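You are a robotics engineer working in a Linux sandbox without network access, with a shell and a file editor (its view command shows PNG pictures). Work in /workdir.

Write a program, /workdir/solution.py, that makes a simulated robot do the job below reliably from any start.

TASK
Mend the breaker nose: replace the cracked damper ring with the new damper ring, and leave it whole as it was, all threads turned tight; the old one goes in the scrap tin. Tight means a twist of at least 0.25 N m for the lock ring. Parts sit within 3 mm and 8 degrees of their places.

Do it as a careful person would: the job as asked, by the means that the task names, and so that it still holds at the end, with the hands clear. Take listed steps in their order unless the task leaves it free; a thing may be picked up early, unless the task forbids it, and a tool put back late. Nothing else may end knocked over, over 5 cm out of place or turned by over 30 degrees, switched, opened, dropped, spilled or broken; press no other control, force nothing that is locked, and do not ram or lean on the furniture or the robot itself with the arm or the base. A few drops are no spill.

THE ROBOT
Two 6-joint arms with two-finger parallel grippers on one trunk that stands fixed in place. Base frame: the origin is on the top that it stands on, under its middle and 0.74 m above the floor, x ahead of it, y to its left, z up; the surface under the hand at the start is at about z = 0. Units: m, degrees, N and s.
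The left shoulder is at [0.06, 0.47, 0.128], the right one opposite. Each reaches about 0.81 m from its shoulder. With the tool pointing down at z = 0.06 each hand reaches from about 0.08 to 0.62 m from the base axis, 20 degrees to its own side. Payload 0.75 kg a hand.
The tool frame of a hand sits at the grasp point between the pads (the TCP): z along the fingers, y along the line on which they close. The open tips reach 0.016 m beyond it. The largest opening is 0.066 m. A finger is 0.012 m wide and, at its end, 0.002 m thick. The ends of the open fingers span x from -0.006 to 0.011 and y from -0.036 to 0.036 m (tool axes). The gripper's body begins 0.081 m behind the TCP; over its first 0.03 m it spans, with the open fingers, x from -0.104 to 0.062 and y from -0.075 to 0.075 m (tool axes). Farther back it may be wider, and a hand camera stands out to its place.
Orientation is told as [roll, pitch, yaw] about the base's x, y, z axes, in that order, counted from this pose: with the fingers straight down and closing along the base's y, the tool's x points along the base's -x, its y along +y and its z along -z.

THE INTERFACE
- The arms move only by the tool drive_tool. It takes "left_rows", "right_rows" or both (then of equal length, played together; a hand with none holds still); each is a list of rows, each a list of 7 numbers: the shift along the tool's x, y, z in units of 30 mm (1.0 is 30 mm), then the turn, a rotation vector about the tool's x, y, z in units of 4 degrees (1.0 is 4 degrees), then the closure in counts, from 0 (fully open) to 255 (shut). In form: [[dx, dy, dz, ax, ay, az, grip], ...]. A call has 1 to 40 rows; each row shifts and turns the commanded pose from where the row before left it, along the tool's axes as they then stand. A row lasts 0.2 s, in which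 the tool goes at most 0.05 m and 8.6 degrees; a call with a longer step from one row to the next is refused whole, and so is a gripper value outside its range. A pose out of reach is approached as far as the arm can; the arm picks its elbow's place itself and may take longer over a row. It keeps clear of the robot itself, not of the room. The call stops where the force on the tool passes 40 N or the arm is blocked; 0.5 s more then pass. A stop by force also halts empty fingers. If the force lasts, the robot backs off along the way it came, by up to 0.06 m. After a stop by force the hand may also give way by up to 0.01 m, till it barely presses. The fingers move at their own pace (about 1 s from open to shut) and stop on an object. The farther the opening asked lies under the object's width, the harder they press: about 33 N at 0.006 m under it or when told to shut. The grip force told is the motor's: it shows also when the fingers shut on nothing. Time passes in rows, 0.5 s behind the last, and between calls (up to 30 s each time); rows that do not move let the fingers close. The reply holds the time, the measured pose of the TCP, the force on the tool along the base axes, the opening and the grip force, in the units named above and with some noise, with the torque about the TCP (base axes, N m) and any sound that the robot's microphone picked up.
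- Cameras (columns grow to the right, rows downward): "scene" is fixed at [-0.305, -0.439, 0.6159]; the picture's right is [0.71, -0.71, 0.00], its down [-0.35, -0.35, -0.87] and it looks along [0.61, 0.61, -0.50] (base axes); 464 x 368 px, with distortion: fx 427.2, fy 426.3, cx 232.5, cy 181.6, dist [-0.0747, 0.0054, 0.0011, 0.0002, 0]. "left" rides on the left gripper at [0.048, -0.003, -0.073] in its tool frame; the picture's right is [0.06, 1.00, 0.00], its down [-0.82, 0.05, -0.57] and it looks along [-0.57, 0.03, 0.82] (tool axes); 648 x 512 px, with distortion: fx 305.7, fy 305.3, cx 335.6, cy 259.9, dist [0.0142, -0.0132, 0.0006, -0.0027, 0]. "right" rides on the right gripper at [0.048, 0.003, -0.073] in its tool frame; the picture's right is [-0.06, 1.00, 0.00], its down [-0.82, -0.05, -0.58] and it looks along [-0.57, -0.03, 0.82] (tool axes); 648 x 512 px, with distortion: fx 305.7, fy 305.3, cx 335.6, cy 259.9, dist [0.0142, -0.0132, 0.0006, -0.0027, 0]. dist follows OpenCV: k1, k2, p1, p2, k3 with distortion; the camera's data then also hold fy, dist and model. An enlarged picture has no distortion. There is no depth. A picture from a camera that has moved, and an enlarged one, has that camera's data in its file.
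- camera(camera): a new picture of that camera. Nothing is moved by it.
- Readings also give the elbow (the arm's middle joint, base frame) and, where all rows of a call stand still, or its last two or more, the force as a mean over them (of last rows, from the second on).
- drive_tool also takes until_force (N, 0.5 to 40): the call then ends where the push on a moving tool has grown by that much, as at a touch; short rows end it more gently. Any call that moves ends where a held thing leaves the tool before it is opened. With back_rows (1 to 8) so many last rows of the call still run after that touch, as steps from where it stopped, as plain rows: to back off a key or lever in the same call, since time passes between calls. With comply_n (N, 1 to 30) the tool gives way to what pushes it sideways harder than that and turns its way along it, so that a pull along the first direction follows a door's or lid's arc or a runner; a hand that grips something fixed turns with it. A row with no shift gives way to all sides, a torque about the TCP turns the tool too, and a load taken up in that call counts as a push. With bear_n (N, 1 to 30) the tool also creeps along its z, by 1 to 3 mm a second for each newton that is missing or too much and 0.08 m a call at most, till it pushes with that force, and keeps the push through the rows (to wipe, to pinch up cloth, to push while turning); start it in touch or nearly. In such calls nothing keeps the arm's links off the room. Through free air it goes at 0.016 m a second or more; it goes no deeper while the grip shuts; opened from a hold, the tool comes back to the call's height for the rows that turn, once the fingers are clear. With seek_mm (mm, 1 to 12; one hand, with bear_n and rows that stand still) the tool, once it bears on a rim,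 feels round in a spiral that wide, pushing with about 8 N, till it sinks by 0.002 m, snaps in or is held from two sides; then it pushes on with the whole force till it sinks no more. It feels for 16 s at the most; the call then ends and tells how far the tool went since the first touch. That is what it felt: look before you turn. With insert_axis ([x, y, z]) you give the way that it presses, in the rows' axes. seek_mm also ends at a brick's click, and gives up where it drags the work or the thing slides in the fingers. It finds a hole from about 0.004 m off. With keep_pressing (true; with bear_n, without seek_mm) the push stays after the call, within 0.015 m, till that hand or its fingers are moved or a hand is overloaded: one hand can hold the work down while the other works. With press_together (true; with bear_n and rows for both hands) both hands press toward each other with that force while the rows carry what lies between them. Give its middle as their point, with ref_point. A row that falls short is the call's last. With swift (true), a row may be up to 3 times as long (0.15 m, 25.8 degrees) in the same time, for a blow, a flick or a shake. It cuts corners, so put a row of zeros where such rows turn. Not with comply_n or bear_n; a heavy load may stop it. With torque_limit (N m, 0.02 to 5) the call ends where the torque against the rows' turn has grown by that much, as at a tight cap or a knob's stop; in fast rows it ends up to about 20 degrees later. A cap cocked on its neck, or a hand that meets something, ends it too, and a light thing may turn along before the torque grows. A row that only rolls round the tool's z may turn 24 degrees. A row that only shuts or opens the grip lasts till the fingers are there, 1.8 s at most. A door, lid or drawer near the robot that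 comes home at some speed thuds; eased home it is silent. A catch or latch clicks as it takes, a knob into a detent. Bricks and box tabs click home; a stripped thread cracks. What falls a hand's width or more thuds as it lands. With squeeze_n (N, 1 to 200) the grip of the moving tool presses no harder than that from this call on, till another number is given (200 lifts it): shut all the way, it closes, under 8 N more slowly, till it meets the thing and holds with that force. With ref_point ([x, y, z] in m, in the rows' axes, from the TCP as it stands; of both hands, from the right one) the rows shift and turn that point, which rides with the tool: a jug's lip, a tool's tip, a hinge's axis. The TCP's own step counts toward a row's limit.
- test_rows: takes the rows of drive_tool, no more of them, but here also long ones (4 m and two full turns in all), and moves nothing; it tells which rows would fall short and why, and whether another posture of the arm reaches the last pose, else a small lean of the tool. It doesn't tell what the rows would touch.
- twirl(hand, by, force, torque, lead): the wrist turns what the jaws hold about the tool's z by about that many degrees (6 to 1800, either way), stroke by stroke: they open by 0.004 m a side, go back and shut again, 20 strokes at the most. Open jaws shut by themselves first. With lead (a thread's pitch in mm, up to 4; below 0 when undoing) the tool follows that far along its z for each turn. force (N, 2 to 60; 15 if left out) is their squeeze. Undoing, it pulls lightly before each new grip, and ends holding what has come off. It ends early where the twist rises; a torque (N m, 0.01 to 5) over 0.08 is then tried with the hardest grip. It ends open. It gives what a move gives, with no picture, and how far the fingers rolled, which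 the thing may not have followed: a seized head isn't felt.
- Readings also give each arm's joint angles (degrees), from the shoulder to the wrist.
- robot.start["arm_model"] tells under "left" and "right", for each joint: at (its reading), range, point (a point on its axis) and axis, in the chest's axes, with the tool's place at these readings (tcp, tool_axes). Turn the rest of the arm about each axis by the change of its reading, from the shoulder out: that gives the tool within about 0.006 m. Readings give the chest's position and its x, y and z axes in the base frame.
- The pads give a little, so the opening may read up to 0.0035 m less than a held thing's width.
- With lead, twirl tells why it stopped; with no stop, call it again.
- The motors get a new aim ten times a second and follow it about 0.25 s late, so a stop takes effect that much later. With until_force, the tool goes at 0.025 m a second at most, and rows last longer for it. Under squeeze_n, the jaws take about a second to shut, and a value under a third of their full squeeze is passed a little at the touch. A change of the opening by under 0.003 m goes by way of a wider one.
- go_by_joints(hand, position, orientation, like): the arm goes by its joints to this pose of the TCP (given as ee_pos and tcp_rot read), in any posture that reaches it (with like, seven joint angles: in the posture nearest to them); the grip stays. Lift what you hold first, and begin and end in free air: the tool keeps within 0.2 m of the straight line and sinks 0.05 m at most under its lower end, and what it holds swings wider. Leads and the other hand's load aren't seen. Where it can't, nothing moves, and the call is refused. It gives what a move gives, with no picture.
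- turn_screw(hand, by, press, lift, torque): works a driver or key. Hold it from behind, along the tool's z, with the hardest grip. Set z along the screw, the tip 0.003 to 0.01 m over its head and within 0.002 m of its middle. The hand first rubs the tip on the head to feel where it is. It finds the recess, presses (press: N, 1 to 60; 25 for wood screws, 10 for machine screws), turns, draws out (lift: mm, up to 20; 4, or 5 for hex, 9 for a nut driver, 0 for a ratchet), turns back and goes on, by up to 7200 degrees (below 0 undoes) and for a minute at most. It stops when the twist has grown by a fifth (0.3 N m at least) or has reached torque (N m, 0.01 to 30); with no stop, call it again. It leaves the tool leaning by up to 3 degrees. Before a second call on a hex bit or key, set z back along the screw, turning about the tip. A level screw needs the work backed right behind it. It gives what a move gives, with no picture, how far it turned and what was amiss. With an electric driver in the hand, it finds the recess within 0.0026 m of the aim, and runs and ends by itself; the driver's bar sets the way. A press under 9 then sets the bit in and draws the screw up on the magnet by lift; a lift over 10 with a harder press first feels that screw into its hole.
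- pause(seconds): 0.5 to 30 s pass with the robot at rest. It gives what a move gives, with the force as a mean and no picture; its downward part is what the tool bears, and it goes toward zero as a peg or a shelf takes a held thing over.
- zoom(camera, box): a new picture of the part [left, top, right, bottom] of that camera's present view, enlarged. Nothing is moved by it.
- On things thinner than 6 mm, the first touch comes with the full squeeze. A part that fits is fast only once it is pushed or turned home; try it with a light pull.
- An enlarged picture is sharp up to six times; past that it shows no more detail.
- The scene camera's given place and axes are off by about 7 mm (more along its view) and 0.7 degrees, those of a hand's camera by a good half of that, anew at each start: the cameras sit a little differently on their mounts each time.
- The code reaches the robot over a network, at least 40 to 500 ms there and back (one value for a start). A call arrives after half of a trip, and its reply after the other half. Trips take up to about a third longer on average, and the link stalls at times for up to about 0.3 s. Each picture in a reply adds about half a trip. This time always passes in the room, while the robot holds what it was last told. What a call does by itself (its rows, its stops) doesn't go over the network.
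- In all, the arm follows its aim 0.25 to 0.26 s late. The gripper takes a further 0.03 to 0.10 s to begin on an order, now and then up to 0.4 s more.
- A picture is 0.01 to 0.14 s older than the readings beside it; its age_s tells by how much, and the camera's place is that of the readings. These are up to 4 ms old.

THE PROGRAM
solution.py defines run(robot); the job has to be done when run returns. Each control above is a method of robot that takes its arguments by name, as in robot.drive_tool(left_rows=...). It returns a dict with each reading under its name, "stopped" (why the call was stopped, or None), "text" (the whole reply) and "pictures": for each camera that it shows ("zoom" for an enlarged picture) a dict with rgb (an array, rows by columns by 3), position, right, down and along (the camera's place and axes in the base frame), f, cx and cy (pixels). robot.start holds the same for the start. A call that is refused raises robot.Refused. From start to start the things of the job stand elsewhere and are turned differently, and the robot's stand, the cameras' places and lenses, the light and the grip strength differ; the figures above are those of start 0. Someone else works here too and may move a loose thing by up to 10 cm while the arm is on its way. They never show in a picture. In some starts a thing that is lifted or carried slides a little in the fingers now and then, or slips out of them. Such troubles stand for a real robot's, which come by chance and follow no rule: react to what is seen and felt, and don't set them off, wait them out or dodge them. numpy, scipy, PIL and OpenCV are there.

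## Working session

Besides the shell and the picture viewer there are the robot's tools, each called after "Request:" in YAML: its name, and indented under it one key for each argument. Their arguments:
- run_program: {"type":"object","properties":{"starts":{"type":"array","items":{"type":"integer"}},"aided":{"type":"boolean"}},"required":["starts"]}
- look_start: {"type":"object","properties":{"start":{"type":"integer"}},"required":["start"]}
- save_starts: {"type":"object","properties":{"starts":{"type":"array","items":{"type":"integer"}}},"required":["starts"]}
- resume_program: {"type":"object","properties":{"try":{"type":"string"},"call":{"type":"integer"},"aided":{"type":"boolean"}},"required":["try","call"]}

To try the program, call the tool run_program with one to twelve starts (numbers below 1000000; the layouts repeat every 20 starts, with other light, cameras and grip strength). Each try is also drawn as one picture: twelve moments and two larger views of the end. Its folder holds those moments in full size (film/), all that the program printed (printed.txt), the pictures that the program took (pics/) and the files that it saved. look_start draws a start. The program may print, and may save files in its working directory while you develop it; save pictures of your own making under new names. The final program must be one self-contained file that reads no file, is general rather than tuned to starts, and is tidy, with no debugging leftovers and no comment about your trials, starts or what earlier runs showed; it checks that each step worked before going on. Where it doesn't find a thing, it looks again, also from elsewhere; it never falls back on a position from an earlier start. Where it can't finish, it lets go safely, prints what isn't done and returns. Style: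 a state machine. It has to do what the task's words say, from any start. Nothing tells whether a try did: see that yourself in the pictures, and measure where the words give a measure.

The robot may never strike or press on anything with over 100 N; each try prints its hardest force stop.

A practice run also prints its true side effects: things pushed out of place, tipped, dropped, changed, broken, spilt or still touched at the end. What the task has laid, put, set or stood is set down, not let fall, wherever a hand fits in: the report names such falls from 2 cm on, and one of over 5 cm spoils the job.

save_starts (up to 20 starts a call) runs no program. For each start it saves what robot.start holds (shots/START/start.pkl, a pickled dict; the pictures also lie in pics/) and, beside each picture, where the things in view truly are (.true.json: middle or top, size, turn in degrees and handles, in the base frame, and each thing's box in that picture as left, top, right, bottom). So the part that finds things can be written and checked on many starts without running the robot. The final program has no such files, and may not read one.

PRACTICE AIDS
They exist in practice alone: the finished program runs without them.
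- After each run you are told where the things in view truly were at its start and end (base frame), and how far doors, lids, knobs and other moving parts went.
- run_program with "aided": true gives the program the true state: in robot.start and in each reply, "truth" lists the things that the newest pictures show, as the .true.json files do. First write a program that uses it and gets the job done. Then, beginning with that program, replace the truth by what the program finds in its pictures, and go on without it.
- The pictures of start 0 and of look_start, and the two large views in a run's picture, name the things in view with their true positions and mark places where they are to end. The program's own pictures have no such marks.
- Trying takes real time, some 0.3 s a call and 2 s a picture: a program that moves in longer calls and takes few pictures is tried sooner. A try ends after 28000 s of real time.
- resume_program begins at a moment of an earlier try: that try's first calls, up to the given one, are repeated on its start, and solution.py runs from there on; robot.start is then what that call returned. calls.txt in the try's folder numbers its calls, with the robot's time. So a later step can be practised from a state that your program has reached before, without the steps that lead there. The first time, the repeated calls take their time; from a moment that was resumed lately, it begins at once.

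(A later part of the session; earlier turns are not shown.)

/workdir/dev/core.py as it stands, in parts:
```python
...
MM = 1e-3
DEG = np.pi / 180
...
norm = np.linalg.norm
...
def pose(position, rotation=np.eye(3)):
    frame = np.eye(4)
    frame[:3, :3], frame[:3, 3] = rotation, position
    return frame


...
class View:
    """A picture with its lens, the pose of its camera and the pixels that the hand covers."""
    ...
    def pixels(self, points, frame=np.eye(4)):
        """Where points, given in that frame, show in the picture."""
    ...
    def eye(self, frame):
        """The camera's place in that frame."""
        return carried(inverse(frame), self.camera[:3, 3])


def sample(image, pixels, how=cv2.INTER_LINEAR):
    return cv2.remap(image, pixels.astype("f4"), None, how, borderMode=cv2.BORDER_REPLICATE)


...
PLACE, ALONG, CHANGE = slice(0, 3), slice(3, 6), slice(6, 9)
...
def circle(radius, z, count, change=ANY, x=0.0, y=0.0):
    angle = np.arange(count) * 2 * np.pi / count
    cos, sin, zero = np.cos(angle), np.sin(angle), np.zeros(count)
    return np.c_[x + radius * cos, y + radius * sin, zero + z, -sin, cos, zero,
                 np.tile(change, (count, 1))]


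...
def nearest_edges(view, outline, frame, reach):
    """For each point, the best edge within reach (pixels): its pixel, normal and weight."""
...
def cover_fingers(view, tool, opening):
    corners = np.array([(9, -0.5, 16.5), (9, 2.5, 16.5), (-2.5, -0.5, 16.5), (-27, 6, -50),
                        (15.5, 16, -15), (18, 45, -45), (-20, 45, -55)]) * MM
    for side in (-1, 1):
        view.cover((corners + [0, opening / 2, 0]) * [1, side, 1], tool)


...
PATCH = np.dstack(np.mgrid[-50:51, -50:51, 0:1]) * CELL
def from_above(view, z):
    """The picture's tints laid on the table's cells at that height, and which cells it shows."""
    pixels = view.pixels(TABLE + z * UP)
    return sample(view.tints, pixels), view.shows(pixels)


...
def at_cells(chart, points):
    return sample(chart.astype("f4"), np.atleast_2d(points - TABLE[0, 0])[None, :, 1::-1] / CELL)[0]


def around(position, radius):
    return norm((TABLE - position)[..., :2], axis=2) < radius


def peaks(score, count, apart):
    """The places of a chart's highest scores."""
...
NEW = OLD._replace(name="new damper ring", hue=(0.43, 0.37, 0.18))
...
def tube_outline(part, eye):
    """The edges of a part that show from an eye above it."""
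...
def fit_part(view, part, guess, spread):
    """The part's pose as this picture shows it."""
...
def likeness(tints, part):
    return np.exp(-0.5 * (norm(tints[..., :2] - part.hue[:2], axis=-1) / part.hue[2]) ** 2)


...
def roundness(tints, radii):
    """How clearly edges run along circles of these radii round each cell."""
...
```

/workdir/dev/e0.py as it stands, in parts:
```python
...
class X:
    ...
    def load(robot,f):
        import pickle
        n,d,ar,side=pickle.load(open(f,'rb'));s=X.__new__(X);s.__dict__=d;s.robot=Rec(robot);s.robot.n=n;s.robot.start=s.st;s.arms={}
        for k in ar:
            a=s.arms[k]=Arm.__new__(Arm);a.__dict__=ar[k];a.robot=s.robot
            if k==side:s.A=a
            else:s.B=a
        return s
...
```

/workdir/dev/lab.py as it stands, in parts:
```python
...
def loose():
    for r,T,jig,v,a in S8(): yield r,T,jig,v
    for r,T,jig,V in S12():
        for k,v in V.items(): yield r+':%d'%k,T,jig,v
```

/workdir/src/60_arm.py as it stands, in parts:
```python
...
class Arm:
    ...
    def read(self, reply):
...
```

```bash
cd /workdir; cat src/80_job.py
```

```text
# ---------------------------------------------------------------- the job

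State = Enum("State", "SURVEY CHOOSE UNSCREW TAKE_OFF PUT_DOWN SEARCH PICK_UP SLIDE_ON SCREW "
                      "INSPECT RECOVER GIVE_UP WITHDRAW DONE")
CARRY = 175 * MM
PAD = 1.5 * MM
PITCH = 1.5 * MM
THREAD = 3 * 360 * DEG
STROKE = 300 * DEG
TIGHT, WELL_TIGHT = 0.38, 0.5  # N m as read: the twist asked for, the wrist's friction and a margin
MOST_TROUBLES = 6


class Job:
    """The state machine. Each state is a method of its name, which returns the next state."""

    def __init__(self, robot):
        self.robot = robot
        self.bench = Bench()
        self.arms = [Arm(robot, side) for side in ("left", "right")]
        self.arm = self.arms[1]
        self.part = None
        self.held = None
        self.parked_yaw = {}
        self.undone = 0.0
        self.tight = True
        self.troubles = 0

    def run(self):
        state = State.SURVEY
        while state != State.DONE:
            state = self.step(state)

    def step(self, state):
        try:
            return getattr(self, state.name.lower())()
        except (Trouble, self.robot.Refused) as trouble:
            print(f"{state.name}: {trouble}")
            self.troubles += 1
            if state in (State.GIVE_UP, State.WITHDRAW):
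                return State(state.value + 1)
            return State.RECOVER if self.troubles < MOST_TROUBLES else State.GIVE_UP

    # Moving

    def aloft(self, tool):
        """The pose above this one at which the hand and its load pass over the spindle."""
        lowest = (tool @ self.held)[2, 3] if self.held is not None else tool[2, 3] - TIP
        return self.arm.within_reach(raised(tool, max(0, CARRY - lowest)))

    def travel(self, tool):
        """Goes up, and across to above that pose."""
        route = [self.arm.tool]
        for point in (self.aloft(self.arm.tool), self.aloft(tool)):
            way = gap(point, route[-1])
            if norm(way[:3]) > 7 * MM or norm(way[3:]) > 4 * DEG:
                route.append(point)
        if route[1:]:
            self.arm.move(*route[1:])

    def rest(self):
        arm = self.arm
        arm.move(self.aloft(arm.tool), arm.post(70, 0.32, 0.3), arm.post(25, 0.33, 0.32))

    def use(self, arm):
        if arm is not self.arm:
            self.rest()
            self.arm = arm
            arm.move(arm.post(70, 0.31, 0.29))

    def at_nose(self, height, roll=0.0):
        """The hand's pose with its fingertips at that height on the spindle."""
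        return hand_at(self.bench.nose + height * UP, self.arm.outward(self.bench.nose) + roll)

    def placing(self, tool, place):
        """That pose of the hand, shifted so that the held part's foot is at the place."""
        return pose(place - (tool @ self.held)[:3, 3]) @ tool

    def straddle(self, tool):
        """Brings the open fingers round the part."""
        arm = self.arm
        above = arm.tool[2, 3] - tool[2, 3]
        if above > 15 * MM:
            arm.settle(raised(tool, above), 3.5 * MM, 8 * MM)
            arm.glide(raised(tool, 2 * MM), 10 * MM)
        if not (arm.settle(tool, 1.1 * MM, 1.4 * MM, 4) or arm.settle(tool, 1.8 * MM, 2 * MM)):
            raise Trouble(f"the fingers did not settle round the {self.part.name}")

    def pinch(self, shut=False):
        """Grips the part. Unless shut, the fingers stop short of the spindle if the part slips out."""
        self.arm.grip(0 if shut else 2 * self.part.bore)
        if not self.grips():
            raise Trouble(f"the fingers missed the {self.part.name}")

    def grips(self):
        return self.arm.squeeze > 8 and abs(self.arm.opening + 1.3 * MM - 2 * self.part.radius) < 2 * MM

    def let_go(self):
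        self.arm.grip(open_for(self.part))
        self.held = None

    def press(self, tool, distance):
        """Commands the hand that far up or down along the pose's upright; tells how far it went."""
        before = self.arm.tool[2, 3]
        self.arm.glide(raised(tool, before + distance - tool[2, 3]))
        return (self.arm.tool[2, 3] - before) * np.sign(distance)

    @property
    def foot(self):
        return (self.arm.tool @ self.held)[2, 3]

    # Looking

    def look(self):
        """A picture from the working hand; it also tells how the held part lies in the fingers."""
        arm, part, view = self.arm, self.part, self.arm.look()
        if self.held is not None:
            body = drum(part.radius + MM, 0, part.height)
            view.cover(body, arm.tool @ self.held, 0)
            fit = fit_part(view, part, arm.tool @ self.held, [3 * MM, 0.3 * MM, 2 * MM, 0.2 * DEG, 3 * DEG])
            if fit.share > 0.5:
                self.held = inverse(arm.tool) @ fit.frame
            cover_fingers(view, arm.tool, arm.opening)
            view.cover(body, arm.tool @ self.held)
        return view

    def sight(self, least=0.8):
        """A picture by which the arm, if the jig shows well, corrects where it takes itself to be."""
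        view = self.look()
        fit = fit_jig(view, self.bench.jig, self.bench.drums, False)
        if fit.share > least and fit.count > 90:
            self.arm.learn(view, fit, self.bench.jig)
        return view

    def height_on_spindle(self, part):
        """Looks from above at what height the part's foot is on the spindle; None if it isn't there."""
        jig = self.bench.jig
        top = part.seat + part.height
        self.travel(self.at_nose(CARRY))
        view = self.sight()
        view.cover(drum(part.bore + 1.7 * MM, top, max(top, SHAFT_TOP)), jig)
        view.cover(drum(10.5 * MM, top, SPINDLE_TOP), jig)
        fit = fit_part(view, part, raised(jig, part.seat + MM), [0.4 * MM, 0.4 * MM, 3 * MM, DEG, DEG])
        return fit.frame[2, 3] if fit.share > 0.5 and looks_like(view, part, fit.frame) else None

    # States

    def survey(self):
        """Each arm finds the jig and looks at it from all round; the pictures chart the table."""
        bench, views = self.bench, []
        for arm in self.arms:
            self.use(arm)
            arm.grip(WIDEST)
            for swing, roll in [(70, 0), (55, 0), (85, 0), (70, -40)]:
                arm.move(arm.post(swing, 0.3, 0.28, roll))
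                view = arm.look(find_mount=True)
                fit = find_jig(view, bench.drums)
                if fit.share > 0.62 and fit.count > 120:
                    break
            else:
                raise Trouble("the jig was not seen")
            if bench.jig is None:
                bench.jig = level(fit.frame[:3, 3] * [1, 1, 0], bearing(fit.frame[:, 0]))
            arm.learn(view, fit, bench.jig)
            views.append(view)
            for back, height, roll in [(60, 220, 0), (30, 200, -150), (0, 190, -65)]:
                way = turn(arm.outward(bench.nose) * UP)[:, 0]
                self.travel(pose(-back * MM * way) @ self.at_nose(height * MM, arm.inward * roll * DEG))
                views.append(self.sight(0.72))
            for swing, roll in [(80, -75), (50, -20)]:
                arm.move(arm.post(swing, 0.31, 0.29, roll))
                views.append(self.look())
        bench.chart(views)
        for view in views:
            if bench.find(view, NEW) is not None:
                break
        return State.CHOOSE

    def choose(self):
        """Picks the next step from where the parts are."""
        bench, stack = self.bench, self.bench.stack
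        if stack != WHOLE[:len(stack)]:
            self.part = stack[-1]
            self.use(self.carrier(None))
            return State.UNSCREW if self.part == LOCK and self.undone < THREAD else State.TAKE_OFF
        if stack[-1:] == [LOCK] and not self.tight:
            self.part = LOCK
            self.use(self.carrier(None))
            return State.SCREW
        if OLD not in bench.loose or not bench.in_tin(bench.loose[OLD]):
            self.part = OLD
        elif stack != WHOLE:
            self.part = WHOLE[len(stack)]
        else:
            return State.INSPECT
        if self.part not in bench.loose:
            return State.SEARCH
        self.use(self.carrier(bench.loose[self.part]))
        return State.PICK_UP

    def carrier(self, place):
        """The arm to take the part at that place: if possible one that also reaches its goal."""
        bench = self.bench
        goal = bench.tin[:3, 3] if self.part == OLD else None
        arms = [arm for arm in self.arms if bench.serves(arm, self.part, place)]
        if not arms:
            raise Trouble(f"no hand gets at the {self.part.name}")
        return min(arms, key=lambda arm: (not bench.serves(arm, self.part, goal), max(
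            arm.distance(bench.nose if end is None else end) for end in (place, goal))))

    def take_hold(self, roll=0.0, shut=False):
        """Grips the top part on the spindle, with the wrist at that roll; returns the hand's pose."""
        arm, part = self.arm, self.part
        rise = PITCH * np.clip(self.undone, 0, THREAD) / (360 * DEG) if part == LOCK else 0
        tool = self.at_nose(part.seat + rise + part.pinch, roll) @ pose([0 if shut else -PAD, 0, 0])
        if norm(gap(tool, arm.tool)[:3]) < 12 * MM:
            self.let_go()
            arm.move(raised(tool, 2 * MM))
        else:
            arm.spread(open_for(part))
            self.travel(tool)
        self.sight()
        self.straddle(tool)
        self.pinch(shut)
        return tool

    def unscrew(self):
        self.take_hold(-STROKE / 2, shut=True)
        self.tight = False
        self.undone += self.arm.roll(STROKE, 15 * DEG)
        return State.UNSCREW if self.undone < THREAD + 60 * DEG else State.TAKE_OFF

    def take_off(self):
        arm, part, bench = self.arm, self.part, self.bench
        tool = self.take_hold()
        held = inverse(arm.tool) @ level(bench.nose + (tool[2, 3] - TIP - part.pinch) * UP, arm.yaw)
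        start = arm.tool[2, 3]
        for pull in (15, 21, 27, 33) if part == CAP else (15, 21):
            arm.glide(raised(tool, pull * MM))
            if arm.tool[2, 3] > start + 4.5 * MM:
                break
        else:
            arm.glide(tool)
            self.undone = min(self.undone, THREAD - DEG)
            raise Trouble(f"the {part.name} does not come off")
        self.held = held
        bench.stack.pop()
        self.draw_off()
        return State.PUT_DOWN

    def draw_off(self):
        """Lifts the held part along the spindle till it is clear."""
        for height in (SHAFT_TOP + 6 * MM, CARRY):
            if self.foot < height - 5 * MM:
                tool = self.placing(hand_at(self.bench.nose, self.arm.yaw), self.bench.nose + height * UP)
                self.arm.glide(self.arm.within_reach(tool), 5 * MM)
        if not self.grips():
            raise Trouble(f"the {self.part.name} slipped")

    def put_down(self):
        """Sets the held part down: the old ring in the tin, any other on a free spot."""
        arm, part, bench = self.arm, self.part, self.bench
        scrap = part == OLD and bench.serves(arm, OLD, bench.tin[:3, 3])
        place, tool = self.over_tin() if scrap else self.over_free_spot()
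        arm.move(self.placing(tool, place + 45 * MM * UP))
        self.look()
        tool = self.placing(tool, place)
        arm.glide(raised(tool, 6 * MM), 8 * MM)
        for _ in range(4):
            if self.press(tool, -7 * MM) < 3.5 * MM and self.foot < place[2] + 3 * MM or self.foot < place[2]:
                break
        if self.foot > place[2] + 6 * MM:
            raise Trouble(f"the {part.name} met something on its way down")
        self.let_go()
        bench.loose[part], self.parked_yaw[part] = place, arm.yaw
        arm.glide(raised(tool, 45 * MM), 10 * MM)
        if bench.find(self.look(), part, place) is None:
            del bench.loose[part]
        return State.CHOOSE

    def over_tin(self):
        bench = self.bench
        for aside in (0, 0, 40, -40, 80):
            place = bench.tin[:3, 3] + TIN_FLOOR * UP
            tool, room = bench.best_grasp(self.arm, OLD, place)
            if room < 0:
                raise Trouble("the hand does not get into the tin")
            self.travel(raised(tool, 0.19) @ pose([-aside * MM, 0, 0]))
            view = self.look()
            bench.cover_nose(view)
            tin, clearness = find_tin(view, around(place, 0.14) & ~around(bench.nose, 0.1))
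            if clearness > 0.5:
                bench.tin = tin
                if norm((tin[:3, 3] - place)[:2]) < 12 * MM:
                    return tin[:3, 3] + TIN_FLOOR * UP, tool
        raise Trouble("the scrap tin was not seen")

    def over_free_spot(self):
        bench, part = self.bench, self.part
        passing_on = part == OLD or not bench.serves(self.arm, part, None)
        for _ in range(5):
            place = bench.free_spot(part, self.arms if passing_on else [self.arm])
            tool = bench.best_grasp(self.arm, part, place)[0]
            self.travel(tool)
            view = self.look()
            tints, shown = from_above(view, 0)
            taken = blurred(shown & ~wooden(tints), 3 * MM) > 0.7
            taken &= around(place, part.radius + 12 * MM)
            if taken.sum() < 25:
                return place, tool
            bench.wood &= ~taken
        raise Trouble(f"there is no free place for the {part.name}")

    def search(self):
        """Looks over the whole table for the part, with one hand after the other."""
        for arm in sorted(self.arms, key=lambda arm: arm is not self.arm):
            self.use(arm)
            for post in [(70, 0.31, 0.29, 0), (50, 0.31, 0.29, -20), (90, 0.31, 0.29, 0),
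                         (70, 0.4, 0.26, -150), (85, 0.42, 0.24, -80), (60, 0.44, 0.24, 70)]:
                self.travel(arm.post(*post))
                view = self.look()
                self.bench.cover_nose(view)
                if self.bench.find(view, self.part) is not None:
                    return State.CHOOSE
        raise Trouble(f"the {self.part.name} was not seen")

    def pick_up(self):
        """Closes in on a loose part, looking again at each height, as it may have been moved."""
        arm, part, bench = self.arm, self.part, self.bench
        first = bench.loose[part]
        tool = bench.best_grasp(arm, part, first, self.parked_yaw.get(part))[0] @ pose([-PAD, 0, 0])
        arm.spread(open_for(part))
        self.travel(tool)
        for height in (None, 45 * MM):
            if height:
                arm.move(raised(tool, height))
            before = bench.loose.pop(part)
            place = bench.find(self.look(), part, before)
            if place is None or norm(place - first) > 15 * MM:
                raise Trouble(f"the {part.name} is not where it was")
            tool = pose(place - before) @ tool
        self.straddle(tool)
        self.pinch()
        self.held = inverse(arm.tool) @ level(bench.loose.pop(part), arm.yaw)
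        arm.glide(raised(tool, 45 * MM), 10 * MM)
        return self.deliver()

    def deliver(self):
        """The state that brings the held part on."""
        stack = self.bench.stack + [self.part]
        fits = stack == WHOLE[:len(stack)] and self.bench.serves(self.arm, self.part, None)
        return State.SLIDE_ON if fits else State.PUT_DOWN

    def slide_on(self):
        arm, part, bench = self.arm, self.part, self.bench
        seat = part.seat + (3.5 * MM if part == LOCK else 0)
        self.travel(self.at_nose(0))
        for offset in [(0, 0), (0, 0), (1, 0), (-1, 0), (0, 1), (0, -1)]:
            self.sight()
            over = self.placing(self.at_nose(0), bench.nose + np.r_[offset, 0] * 1.2 * MM + 161 * MM * UP)
            arm.settle(over, 0.7 * MM, 4 * MM, 6)
            if self.lower_to(over, seat):
                break
            self.draw_off()
        else:
            raise Trouble(f"the {part.name} does not go onto the spindle")
        self.let_go()
        bench.stack.append(part)
        if part == LOCK:
            self.undone = THREAD
        arm.glide(self.aloft(self.at_nose(0)), 10 * MM)
        self.height_on_spindle(part)
        return State.CHOOSE

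    def lower_to(self, tool, seat):
        """Feels the held part down the spindle, pressing lightly; tells whether it reached the seat."""
        stalls = 0
        while stalls < 2:
            on_shaft = self.foot < SHAFT_TOP - 4 * MM
            depth = max(self.foot - seat + 4 * MM, 7 * MM) if on_shaft else 9 * MM
            if self.part == CAP and self.foot < SPINDLE_TOP - 5 * MM:
                depth = (13 + 6 * stalls) * MM
            stalls = stalls + 1 if self.press(tool, -depth) < 1.5 * MM else 0
            if self.foot < seat + 0.7 * MM:
                return True
        return self.foot < seat + 2.5 * MM

    def screw(self):
        arm = self.arm
        self.press(self.take_hold(STROKE / 2, shut=True), -6 * MM)
        turned = arm.roll(-STROKE, (15 if self.undone > 1.3 * STROKE else 8) * DEG, torque_limit=0.15)
        self.undone += turned
        if self.undone < -2 * THREAD:
            raise Trouble("the lock ring's thread does not take")
        if not arm.reply["stopped"]:
            return State.SCREW
        if self.undone > 200 * DEG:
            raise Trouble("the lock ring stuck before its seat")
        twists = []
        while len(twists) < 10 and max(twists, default=0) < WELL_TIGHT:
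            arm.roll(-2.5 * DEG, 3 * DEG)
            twists.append(arm.twist)
        self.let_go()
        if max(twists) < TIGHT:
            raise Trouble("the lock ring is not tight yet")
        self.tight, self.undone = True, 0.0
        return State.CHOOSE

    def inspect(self):
        return State.WITHDRAW

    def recover(self):
        """Gets the hand clear, and finds out where the part in hand has got to."""
        arm, part, bench = self.arm, self.part, self.bench
        if bench.from_tall is None:
            return State.SURVEY
        at_spindle = norm((arm.tips - bench.nose)[:2]) < 25 * MM
        if self.held is not None and self.grips():
            if at_spindle:
                self.draw_off()
            return self.deliver()
        lost = self.held is not None
        self.let_go()
        arm.glide(self.aloft(arm.tool), 10 * MM)
        if lost and self.height_on_spindle(part) is not None:
            bench.stack.append(part)
        return State.CHOOSE

    def give_up(self):
        print("Not done")
        if self.held is not None and self.grips():
            self.put_down()
        self.arm.grip(WIDEST)
        return State.WITHDRAW

    def withdraw(self):
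        self.rest()
        return State.DONE


def run(robot):
    Job(robot).run()
```

```bash
cd /workdir; cat dev/j.py; cat dev/lg.sh; cat dev/lab.py; cat dev/rec.py; cat dev/pm.py; cat dev/build.py; cat dev/ed.py
```

```text
"""Development harness: logs what the job does."""
from rec import Rec
import sys,pickle,time,traceback,copy
np.set_printoptions(precision=1,suppress=True,linewidth=200)
SHORT={'dust cap':'cap','lock ring':'lock','grip sleeve':'sleeve','thrust collar':'collar','cracked damper ring':'old','new damper ring':'new','scrap tin':'tin','breaker leaflet':'leaf','extension bar':'bar'}
G={'truth':{},'notes':[]}
def note(s): G['notes'].append('%d %s'%(G['robot'].n,s));print('!!',s)
def wrap(owner,name,after):
    f=getattr(owner,name)
    def g(*a,**k):
        r=f(*a,**k);after(r,*a,**k);return r
    setattr(owner,name,g)
def after_drive(r,a,rows,**k):
    j=G['job'];n=j.bench.nose if j.bench.jig is not None else 0;R=a.reply;fr=[f.name for f in traceback.extract_stack()[:-2] if f.name not in('g','step','run','loop','<module>')][-3:]
    ex=[l[:110] for l in R['text'].split('\n') if not l.startswith(('left','right','chest','t:'))]
    print(G['robot'].n,a.side[0],'/'.join(fr),len(rows),(a.tips-n)/MM,a.tool[:2,2]/DEG,'j6 %.0f w %.1f g %.0f'%(a.joints[5]/DEG,a.opening/MM,a.squeeze),np.round(R[a.side+'_force']),a.twist,
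          ('foot %s'%(((a.tool@j.held)[:3,3]-n)/MM) if j.held is not None else ''),ex or '')
    if 'truth' in R: truth(R)
    for l in ex:
        if 'heard' in l and l not in('heard: pop','heard: snap'): note(l)
def truth(R):
    for t in R.get('truth') or []:
        if 'centre' in t and t['name'] in SHORT:
            k=SHORT[t['name']];c=np.r_[t['centre'][:2],t['foot_top_z'][0]]/MM;o=G['truth'].get(k)
            if k=='cap' and 'nose' not in G: G['nose']=c*[1,1,0]
            if o is None or abs(o[0]-c).max()>1.1 or abs(o[1]-t['tilt'])>1: print('   T',k,c-G.get('nose',0),'tilt',t['tilt'],'yaw',t['yaw']);G['truth'][k]=(c,t['tilt'])
wrap(core.Arm,'drive',after_drive)
wrap(core.Arm,'look',lambda r,a,**k:(print(G['robot'].n,'look'),truth(G['robot'].last),pickle.dump((G['robot'].n,r.camera,a.tool,a.opening,G['job'].bench.jig,G['job'].held,G['job'].part,list(G['job'].bench.stack)),G['views']),G['views'].flush()))
wrap(core,'fit_jig',lambda r,v,jig,*a:print('   jig %.2f'%r.share,r.count,(carried(r.frame,.15*UP)-carried(jig,.15*UP))/MM))
def after_part(r,v,p,g,s):
    if sys._getframe(2).f_code.co_name not in('find_part','<listcomp>'):
        a=G['job'].arm;H=inverse(a.tool)@r.frame;print('   part',SHORT[p.name],'%.2f'%r.share,r.count,'tool',H[:3,3]/MM,H[:2,2]/DEG,'world',(r.frame[:3,3]-G['job'].bench.nose)/MM,looks_like(v,p,r.frame))
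wrap(core,'fit_part',after_part)
wrap(core,'find_part',lambda r,v,p,*a:print('   find',SHORT[p.name],None if r is None else (r-G['job'].bench.nose)/MM))
wrap(core,'find_tin',lambda r,*a:r[1]>.5 and print('   tin %.2f'%r[1],(r[0][:3,3]-G['job'].bench.nose)/MM))
def save(job,state):
    r=job.robot;job.robot=None
    for a in job.arms:a.robot=None
    pickle.dump((r.n,job,state.name,G['truth'],G.get('nose',0)),open(f'state_{r.n}.pkl','wb'));job.robot=r
    for a in job.arms:a.robot=r
def loop(job,state):
    t0=time.time();G['job']=job;G['views']=open('views.pkl','wb')
    while state!=State.DONE:
        save(job,state);print('==',job.robot.n,state.name,job.part and SHORT[job.part.name],'t %.0f real %.0f'%(job.arm.reply['t'],time.time()-t0));n=job.troubles;old=state
        try: state=job.step(state)
        except Exception: traceback.print_exc(file=sys.stdout);note('CRASH '+traceback.format_exc()[-200:]);break
        if job.troubles>n: sys.stdout.flush();note('%s %s'%(job.part and SHORT[job.part.name],open('log.txt').read().strip().split('\n')[-1][-70:]))
    return 'calls %d t %.0f real %.0f %s'%(job.robot.n,job.arm.reply['t'],time.time()-t0,G['notes'])
def run(robot):
    robot=G['robot']=Rec(robot)
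    if robot.start['t']>1:
        n,job,state,G['truth'],G['nose']=pickle.load(open(open('/workdir/dev/resume.txt').read().strip(),'rb'));robot.n=n;job.robot=robot
        for a in job.arms:a.robot=robot
        return loop(job,State[state])
    truth(robot.start)
    return loop(Job(robot),State.SURVEY)
#!/bin/sh
# lg.sh run from to
sed -n "/$2/,/$3/p" /workdir/runs/$1/log.txt | sed 's/  */ /g; s/\[ /[/g; s/ \]/]/g; s/\/move//; s/take_off\///; s/put_down\///; s/straddle\///;s/_run_code\///;s/regrip_lock\///;s/\. / /g' | cut -c1-${W:-170}
import sys,glob,time,pickle; sys.path.insert(0,'/workdir/dev')
from core import *; from rec import *; from mont import mont; from draw import overlay
np.set_printoptions(precision=1,suppress=True,linewidth=200)
DR=list(np.array([(23,66,80),(22,80,89),(27.2,89,121),(20,121,133),(18,133,155)])*MM)
class Lab:
    def __init__(s,r):
        s.run,s.L=load(r);st=s.L[0][3]
        for c in st['pictures']: st['pictures'][c]=pic(s.run,s.L[0],c)
        s.start=st;s.arms={k:Arm(s,k) for k in('left','right')}
        for k,a in s.arms.items():
            v=View(st['pictures'][k]);f=fit_fingers(v,a.tool,a.opening);a.mount=inverse(f.frame)@v.camera
        s.T={t['name']:t for e in s.L[::-1] for t in e[3].get('truth',[]) if 'centre' in t}
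        s.nose=np.array(s.T['dust cap']['centre'])*[1,1,0]
    def camera(s,camera): return {'pictures':{camera:pic(s.run,s.L[s.k])}}
    def look(s,k):
        s.k=k;a=s.arms[list(s.L[k][3]['pictures'])[0]];a.read(s.L[k-1][3]);return a,a.look()
def S12():
    for r,T,C in pickle.load(open('/workdir/dev/S12.pkl','rb')):
        run,L=load(r);V={}
        for k,(c,m) in C.items(): v=V[k]=View(pic(run,L[k]));v.camera=c;v.covered=m
        yield r[-3:],T,level(np.array(T['dust cap']['centre'])*[1,1,0]),V
PARTS=[CAP,LOCK,SLEEVE,COLLAR,OLD,NEW]
def S8():
    for rn in('/workdir/runs/008_start8','/workdir/runs/008_start2'):
        l=Lab(rn);fs=sorted(glob.glob(rn+'/state_*.pkl'),key=lambda f:int(f.split('_')[-1][:-4]));k0=0
        for f in fs:
            n,d,ar,side=pickle.load(open(f,'rb'));l.arms[side].bias=ar[side]['bias']
            for e in l.L[k0+1:n+1]:
                if e[1]=='camera' and e[2]['camera']==side:
                    a,v=l.look(e[0]);yield rn[-1]+':%d'%e[0],{t['name']:t for t in e[3]['truth'] if 'centre' in t},level(l.nose),v,a
            k0=n
def loose():
    for r,T,jig,v,a in S8(): yield r,T,jig,v
    for r,T,jig,V in S12():
        for k,v in V.items(): yield r+':%d'%k,T,jig,v
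"""Development only: records every call and reply."""
import pickle, time, numpy as np
class Rec:
    def __init__(s, robot):
        s._r=robot; s.start=robot.start; s.Refused=robot.Refused; s.n=0
        s._f=open('log.pkl','wb'); s._put('start',{},robot.start,0)
    def _put(s,name,kw,r,dt):
        d=dict(r); d['pictures']={c:{k:v for k,v in p.items() if k!='rgb'} for c,p in r.get('pictures',{}).items()}
        pickle.dump((s.n,name,kw,d,dt),s._f); s._f.flush(); s.last=r
    def __getattr__(s,name):
        f=getattr(s._r,name)
        def g(**kw):
            t=time.time(); s.n+=1
            try: r=f(**kw)
            except s.Refused as e:
                s._put(name,kw,{'refused':str(e),'text':'REFUSED '+str(e)},time.time()-t); raise
            s._put(name,kw,r,time.time()-t); return r
        return g
def load(run):
    import glob,os
    if not os.path.isdir(str(run)): run=glob.glob(f'/workdir/runs/{int(run):03d}_*')[0]
    out=[]
    with open(run+'/log.pkl','rb') as f:
        while True:
            try: out.append(pickle.load(f))
            except EOFError: break
    fs=sorted((f for f in glob.glob(run+'/pics/*.png') if not os.path.basename(f).startswith('000_')),key=lambda f:int(os.path.basename(f).split('_')[0]))
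    es=[p for e in out[1:] for p in e[3]['pictures'].values()]
    for p,f in zip(es,fs[len(fs)-len(es):] if len(fs)>len(es)+1 else fs): p['file']=f
    for c,p in out[0][3]['pictures'].items(): p['file']=f'{run}/pics/000_{c}.png'
    return run,out
def pic(run,entry,cam=None):
    import cv2
    n,name,kw,r,dt=entry
    cam=cam or list(r['pictures'])[0]
    p=dict(r['pictures'][cam]); p['rgb']=cv2.imread(p['file'])[:,:,::-1].copy(); return p
import sys; sys.path.insert(0,'/workdir/dev')
from rec import *; from mont import mont; import cv2
run,L=load(sys.argv[1]);sel=[]
for a in sys.argv[4:]:
    a=a.split('-');sel+=list(range(int(a[0]),int(a[-1])+1))
es=[e for e in L if e[0] in sel and e[3]['pictures']]
cv2.imwrite('/workdir/v/a.png',mont([pic(run,e)['rgb'][:,:,::-1].copy() for e in es],int(sys.argv[2]),int(sys.argv[3]),[e[0] for e in es]))
import glob,sys,os
def source(): return '\n\n'.join(open(f).read() for f in sorted(glob.glob('/workdir/src/*.py')))
if __name__=='__main__':
    s=source(); open('/workdir/dev/core.py','w').write(s)
    if len(sys.argv)>1:
        if sys.argv[1]!='final':
            open('/workdir/dev/exp.py','w').write('from core import *\nimport core\n'+'\n'.join(open(f).read() for f in sys.argv[1:]))
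            s='''import sys; sys.path.insert(0,'/workdir/dev')
import exp
def run(robot):
    out=sys.stdout; sys.stdout=open('log.txt','w',buffering=1)
    try: r=exp.run(robot)
    finally: sys.stdout=out
    print(r)
'''
        open('/workdir/solution.py','w').write(s)
def ed(f,*pairs):
    f='/workdir/src/'+f;s=open(f).read()
    for p in pairs:
        if len(p)==2:
            assert s.count(p[0])==1,(s.count(p[0]),p[0]);s=s.replace(*p)
        else:
            i=s.index(p[0]);j=s.index(p[1],i+1) if p[1] else len(s);s=s[:i]+p[2]+s[j:]
    open(f,'w').write(s)
```

```bash
cd /workdir; ls runs/015_start20 | head -30; grep -n "PICK_UP" runs/015_start20/log.txt | head
```

```text
calls.txt
film
film.png
log.pkl
log.txt
pics
printed.txt
solution.py
state_0.pkl
state_108.pkl
state_118.pkl
state_127.pkl
state_135.pkl
state_149.pkl
state_151.pkl
state_153.pkl
state_155.pkl
state_157.pkl
state_159.pkl
state_161.pkl
state_163.pkl
state_165.pkl
state_167.pkl
state_169.pkl
state_171.pkl
state_173.pkl
state_175.pkl
state_177.pkl
state_179.pkl
state_181.pkl
263:== 149 PICK_UP new t 272 real 563
267:PICK_UP: the new damper ring is not where it was
268:!! new PICK_UP: the new damper ring is not where it was
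278:== 155 PICK_UP new t 283 real 582
282:PICK_UP: the new damper ring is not where it was
283:!! new PICK_UP: the new damper ring is not where it was
293:== 161 PICK_UP new t 293 real 598
297:PICK_UP: the new damper ring is not where it was
298:!! new PICK_UP: the new damper ring is not where it was
308:== 167 PICK_UP new t 303 real 615
```

```bash
cd /workdir; grep -n "T new\|find new" runs/015_start20/log.txt | head -20; dev/lg.sh 015_start20 '== 149 PICK' '== 161'; for s in 24 38 21 23; do echo == $s; grep  "T new\|find new" runs/015_start$s/log.txt | head -8; done; python3 dev/pm.py runs/015_start20 3 640 149-158
```

```text
1:   T new [289. 136.   0.] tilt 0 yaw 169.0
58:   find new [ 4.1 96.  -0.5]
266:   find new None
276:   find new [ 3.2 96.3 -0.2]
281:   find new None
291:   find new [ 3.2 96.3 -0.3]
296:   find new None
306:   find new [ 3.3 96.4 -0.2]
311:   find new None
321:   find new [ 3.2 96.5 -0.3]
326:   find new None
336:   find new [ 3.3 96.3 -0.2]
341:   find new None
== 149 PICK_UP new t 272 real 563
150 l pick_up/travel 19 [4.5 96.4 176.8] [0.1 -0.5] j6 133 w 58.2 g 0 [5 -7 4.] 0.06 
151 look
 find new None
PICK_UP: the new damper ring is not where it was
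!! new PICK_UP: the new damper ring is not where it was
== 151 RECOVER new t 277 real 570
152 l recover/let_go/grip 2 [4.4 96.4 176.4] [0.1 -0.5] j6 133 w 58.2 g 0 [5 -7 6.] 0.03 
153 l recover/glide 4 [4.1 96.3 176.4] [0 -0.6] j6 133 w 58.2 g 0 [2 -4 0.] 0.04 
== 153 CHOOSE new t 279 real 574
== 153 SEARCH new t 279 real 574
154 l search/travel 15 [-134.1 122.7 293.5] [0.4 -0.8] j6 3 w 58.2 g 0 [-3 6 -5.] -0.05 
155 look
 find new [3.2 96.3 -0.2]
== 155 CHOOSE new t 283 real 581
== 155 PICK_UP new t 283 real 582
156 l pick_up/travel 15 [2.2 99.6 170.9] [-0.7 0.7] j6 133 w 58.2 g 0 [-2 3 -5.] 0.02 
157 look
 find new None
PICK_UP: the new damper ring is not where it was
!! new PICK_UP: the new damper ring is not where it was
== 157 RECOVER new t 287 real 589
158 l recover/let_go/grip 2 [2.4 99.4 171.3] [-0.7 0.6] j6 133 w 58.2 g 0 [-2 2 -5.] 0.06 
159 l recover/glide 4 [1.5 99.9 172.7] [-0.9 0.6] j6 133 w 58.2 g 0 [-3 3 -6.] 0.03 
== 159 CHOOSE new t 290 real 592
== 159 SEARCH new t 290 real 592
160 l search/travel 15 [-134.1 121.6 293.4] [0.4 -0.7] j6 3 w 58.2 g 0 [-2 4 -3.] -0.01 
161 look
 find new [3.2 96.3 -0.3]
== 161 CHOOSE new t 293 real 598
== 24
   T new [266.  86.   0.] tilt 0 yaw -176.0
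   find new [22.  98.1 -0.1]
   find new None
   find new [21.1 98.  -0.2]
   find new None
   find new [21.5 98.  -0.1]
   find new None
   find new [21.7 98.2 -0.1]
== 38
   T new [114. -18.   0.] tilt 0 yaw 36.0
   find new [-121.2    0.6    0. ]
   find new None
   find new [-122.2   -4.6    0.3]
   find new None
   find new [-122.2   -4.6    0.3]
   find new None
   find new [-122.3   -4.6    0.3]
== 21
   T new [219. 215.   0.] tilt 0 yaw -90.0
   find new [-13.8 224.2  -0.7]
   find new None
   find new [-12.2 224.5  -0.4]
   find new None
   find new [-12.  224.2  -0.3]
   find new [-12.4 224.3  -0.3]
   find new [-12.4 222.8  -1.1]
== 23
   T new [320.  98.   0.] tilt 0 yaw 147.0
   find new [ 86.  107.6  -0.1]
   find new None
   find new [ 87.3 106.5  -0.2]
   find new None
   find new [ 87.4 106.7  -0.2]
   find new None
   find new [ 87.3 106.5  -0.2]
```

View /workdir/v/a.png

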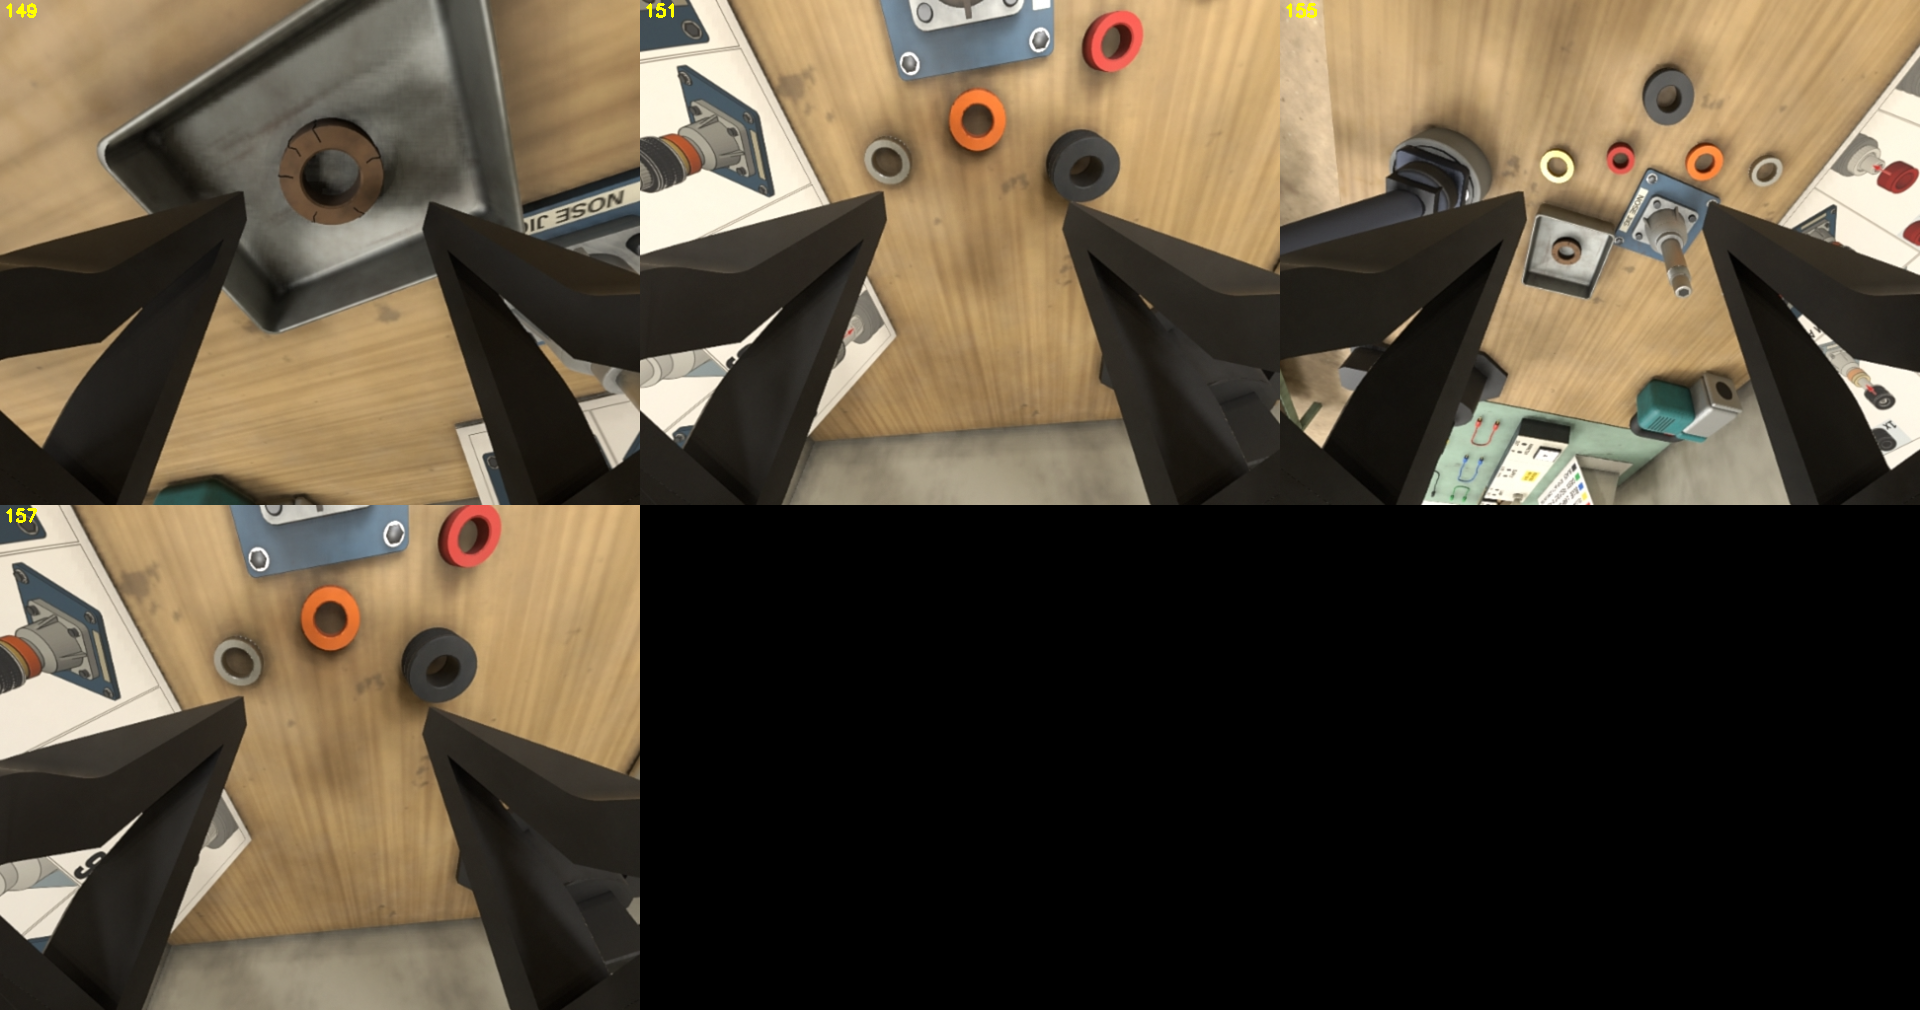

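```bash
cd /workdir; cat >> dev/lab.py <<'E'
def views(rn,sel=None):
    """(n, view, tool, opening, jig, held, part, stack, truth) for each look of a harness run."""
    run,L=load('/workdir/runs/'+rn);byn={e[0]:e for e in L};T={}
    off=0
    f=open(run+'/views.pkl','rb');last=0
    while True:
        try: n,cam,tool,op,jig,held,part,stack=pickle.load(f)
        except EOFError: return
        for k in range(last,n+1):
            if k in byn: T.update({t['name']:t for t in byn[k][3].get('truth') or [] if 'centre' in t})
        last=n
        if sel is not None and n not in sel: continue
        v=View(pic(run,byn[n]));v.camera=cam;cover_fingers(v,tool,op)
        yield n,v,tool,op,jig,held,part,stack,dict(T)
def state(rn,n):
    fs=sorted(int(f.split('_')[-1][:-4]) for f in glob.glob('/workdir/runs/%s/state_*.pkl'%rn))
    k=max(k for k in fs if k<=n);return pickle.load(open('/workdir/runs/%s/state_%d.pkl'%(rn,k),'rb'))[1]
E
cat > dev/t9.py <<'E'
from lab import *
for rn,ns in [('015_start20',[151,157]),('015_start24',None),('015_start38',None),('015_start21',None),('015_start23',None)]:
    txt=open('/workdir/runs/%s/log.txt'%rn).read().split('\n')
    ns=[int(txt[i-1].split()[0]) for i,l in enumerate(txt) if 'find new None' in l and 'look' in txt[i-1]][:2]
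    for n,v,tool,op,jig,held,part,stack,T in views(rn,ns):
        j=state(rn,n-1);near=j.bench.loose[NEW];part=NEW
        region=(j.bench.from_tall>0)&around(near,.14)
        tints, shown = from_above(v, part.height)
        face = (abs(norm(PATCH, axis=2) - (part.radius + part.bore) / 2) < 2.5 * MM).astype("f4")
        alike = cv2.filter2D(likeness(tints, part) * shown, -1, face / face.sum())
        rd=roundness(tints, (part.radius, part.bore))
        p=next(peaks(rd*around(near,.02),1,.02))
        f=fit_part(v, part, pose(p), [1.2 * MM, 1.2 * MM, 0.7 * MM, DEG, DEG])
        px=v.pixels(circle((part.radius + part.bore) / 2, part.height, 36)[:, PLACE], f.frame)
        print(rn,n,(p-near)/MM,'round %.2f alike %.2f'%(at_cells(rd,p)[0],at_cells(alike,p)[0]),at_cells(region,p),f.share,f.count,np.median(sample(v.tints,px[None])[0],0)*100,np.median(sample(v.smooth,px[None])[0],0))
E
cd dev; python3 t9.py
```

```text
015_start20 151 [-1.7  0.1  0.5] round 0.95 alike 0.97 [1.] 0.5603448275862069 65 [ 45.7  38.8 -18.3] [236.1 120.3  54.3]
015_start20 157 [-0.8 -0.2  0.2] round 0.95 alike 0.97 [1.] 0.5726495726495726 67 [ 45.9  38.9 -18.2] [219.7 111.2  49.5]
015_start24 143 [ -9.2 -13.1   0.1] round 0.93 alike 0.95 [1.] 0.5172413793103449 60 [ 46.9  39.5 -18. ] [197.   96.3  41.3]
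015_start24 149 [-10.3 -13.    0.2] round 0.92 alike 0.94 [1.] 0.49122807017543857 56 [ 46.9  40.3 -20.3] [185.1  89.3  38.2]
015_start38 142 [-0.4 -5.4 -0. ] round 0.95 alike 0.89 [1.] 0.5087719298245614 58 [ 48.9  42.8 -43.9] [140.   65.9  25.3]
015_start38 148 [ 0.6 -0.2 -0.3] round 0.95 alike 0.87 [1.] 0.4576271186440678 54 [ 49.   44.3 -47. ] [123.7  58.4  22.2]
015_start21 165 [ 2.1 -1.   0.7] round 0.95 alike 0.96 [1.] 0.5641025641025641 66 [ 46.   39.3 -16.7] [188.8  95.6  43.8]
015_start21 171 [0.6 0.7 0.4] round 0.94 alike 0.97 [1.] 0.559322033898305 66 [ 46.1  39.4 -15.7] [180.7  91.6  41.8]
015_start23 148 [ 0.6 -0.7  0.1] round 0.95 alike 0.90 [1.] 0.5299145299145299 62 [ 49.   42.9 -45.9] [181.3  86.4  37.3]
015_start23 154 [-0.7  0.3  0.2] round 0.94 alike 0.90 [1.] 0.5213675213675214 61 [ 49.   43.7 -46.3] [179.3  86.1  36.6]
```

```bash
cd /workdir/dev; cat draw.py; cat mont.py; cat > t9.py <<'E'
from lab import *
ims=[]
def crop(v,part,f,k=6,half=45):
    c=v.pixels(np.array([0,0,part.height/2]),f).round().astype(int)
    im=cv2.warpAffine(v.rgb[:,:,::-1],np.array([[k,0,(half-c[0])*k+(k-1)/2],[0,k,(half-c[1])*k+(k-1)/2]],float),(2*half*k,2*half*k),flags=cv2.INTER_CUBIC)
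    o=tube_outline(part,v.eye(f));px=v.pixels(o[:,PLACE],f)
    fd,ac,w=nearest_edges(v,o,f,2);ms=abs(((px-fd)*ac).sum(1))
    for p,m,ww in zip(px,ms,w): cv2.circle(im,tuple(((p-c+half)*k+(k-1)/2).round().astype(int)),2,(0,255,0) if m<.8 and ww>0 else (255,0,0),-1)
    return im
for rn in ['015_start20','015_start24','015_start38']:
    txt=open('/workdir/runs/%s/log.txt'%rn).read().split('\n')
    ns=[int(txt[i-1].split()[0]) for i,l in enumerate(txt) if 'find new None' in l and 'look' in txt[i-1]][:1]
    for n,v,tool,op,jig,held,part,stack,T in views(rn,ns):
        j=state(rn,n-1);near=j.bench.loose[NEW];part=NEW
        tints, shown = from_above(v, part.height)
        rd=roundness(tints, (part.radius, part.bore))
        p=next(peaks(rd*around(near,.02),1,.02))
        f=fit_part(v, part, pose(p), [1.2 * MM, 1.2 * MM, 0.7 * MM, DEG, DEG])
        print(f.frame[:3,3]/MM-jig[:3,3]/MM,f.frame[:2,2]/DEG,(np.array(T[NEW.name]['centre']))/MM,T[NEW.name])
        ims.append(crop(v,part,f.frame))
cv2.imwrite('/workdir/v/a.png',np.hstack(ims))
E
python3 t9.py
```

```text
from core import *
def overlay(v,outline,frame,k=2,half=110,reach=2,centre=None,size=440):
    px=v.pixels(outline[:,:3],frame);found,ac,w=nearest_edges(v,outline,frame,reach);miss=((px-found)*ac).sum(1)
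    c=(px.min(0)+px.max(0))/2 if centre is None else centre
    half=half or (np.ptp(px,axis=0).max()*.62);k=size/2/half
    M=np.array([[k,0,size/2-k*c[0]],[0,k,size/2-k*c[1]]]);im=cv2.warpAffine(v.rgb[:,:,::-1].copy(),M,(size,size),flags=cv2.INTER_CUBIC)
    for p,m,ww in zip(px,miss,w): cv2.circle(im,tuple(np.round((M@[*p,1])*4).astype(int)),4,(0,255,0) if abs(m)<.4*reach and ww>0 else (255,0,255),-1,16,2)
    return im
import sys,cv2,numpy as np
def mont(ims,cols,w=None,labels=None):
    h0,w0=ims[0].shape[:2]
    w=w or w0; h=int(h0*w/w0)
    out=np.zeros((h*((len(ims)+cols-1)//cols),w*cols,3),np.uint8)
    for i,im in enumerate(ims):
        t=cv2.resize(im,(w,h),interpolation=cv2.INTER_AREA if w<im.shape[1] else cv2.INTER_CUBIC)
        if labels: cv2.putText(t,str(labels[i]),(4,16),0,0.55,(0,255,255),2)
        out[i//cols*h:i//cols*h+h,i%cols*w:i%cols*w+w]=t
    return out
if __name__=='__main__':
    out,cols,w=sys.argv[1:4]; fs=sys.argv[4:]
    cv2.imwrite(out,mont([cv2.imread(f) for f in fs],int(cols),int(w),['/'.join(f.replace('/pics','').replace('.png','').split('/')[-2:]) for f in fs]))
[ 2.1 96.4 -0.8] [-0.2 -0.7] [289. 136.   7.] {'name': 'new damper ring', 'centre': [0.289, 0.136, 0.007], 'size': [0.044, 0.044, 0.014], 'yaw': 169.0, 'tilt': 0, 'foot_top_z': [0.0, 0.014]}
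[12.  85.9 -0.9] [ 0. -0.] [266.  86.   7.] {'name': 'new damper ring', 'centre': [0.266, 0.086, 0.007], 'size': [0.044, 0.044, 0.014], 'yaw': -176.0, 'tilt': 0, 'foot_top_z': [0.0, 0.014]}
[-122.    -5.    -0.4] [-0.2 -0.4] [114. -18.   7.] {'name': 'new damper ring', 'centre': [0.114, -0.018, 0.007], 'size': [0.044, 0.044, 0.014], 'yaw': 36.0, 'tilt': 0, 'foot_top_z': [0.0, 0.014]}
```

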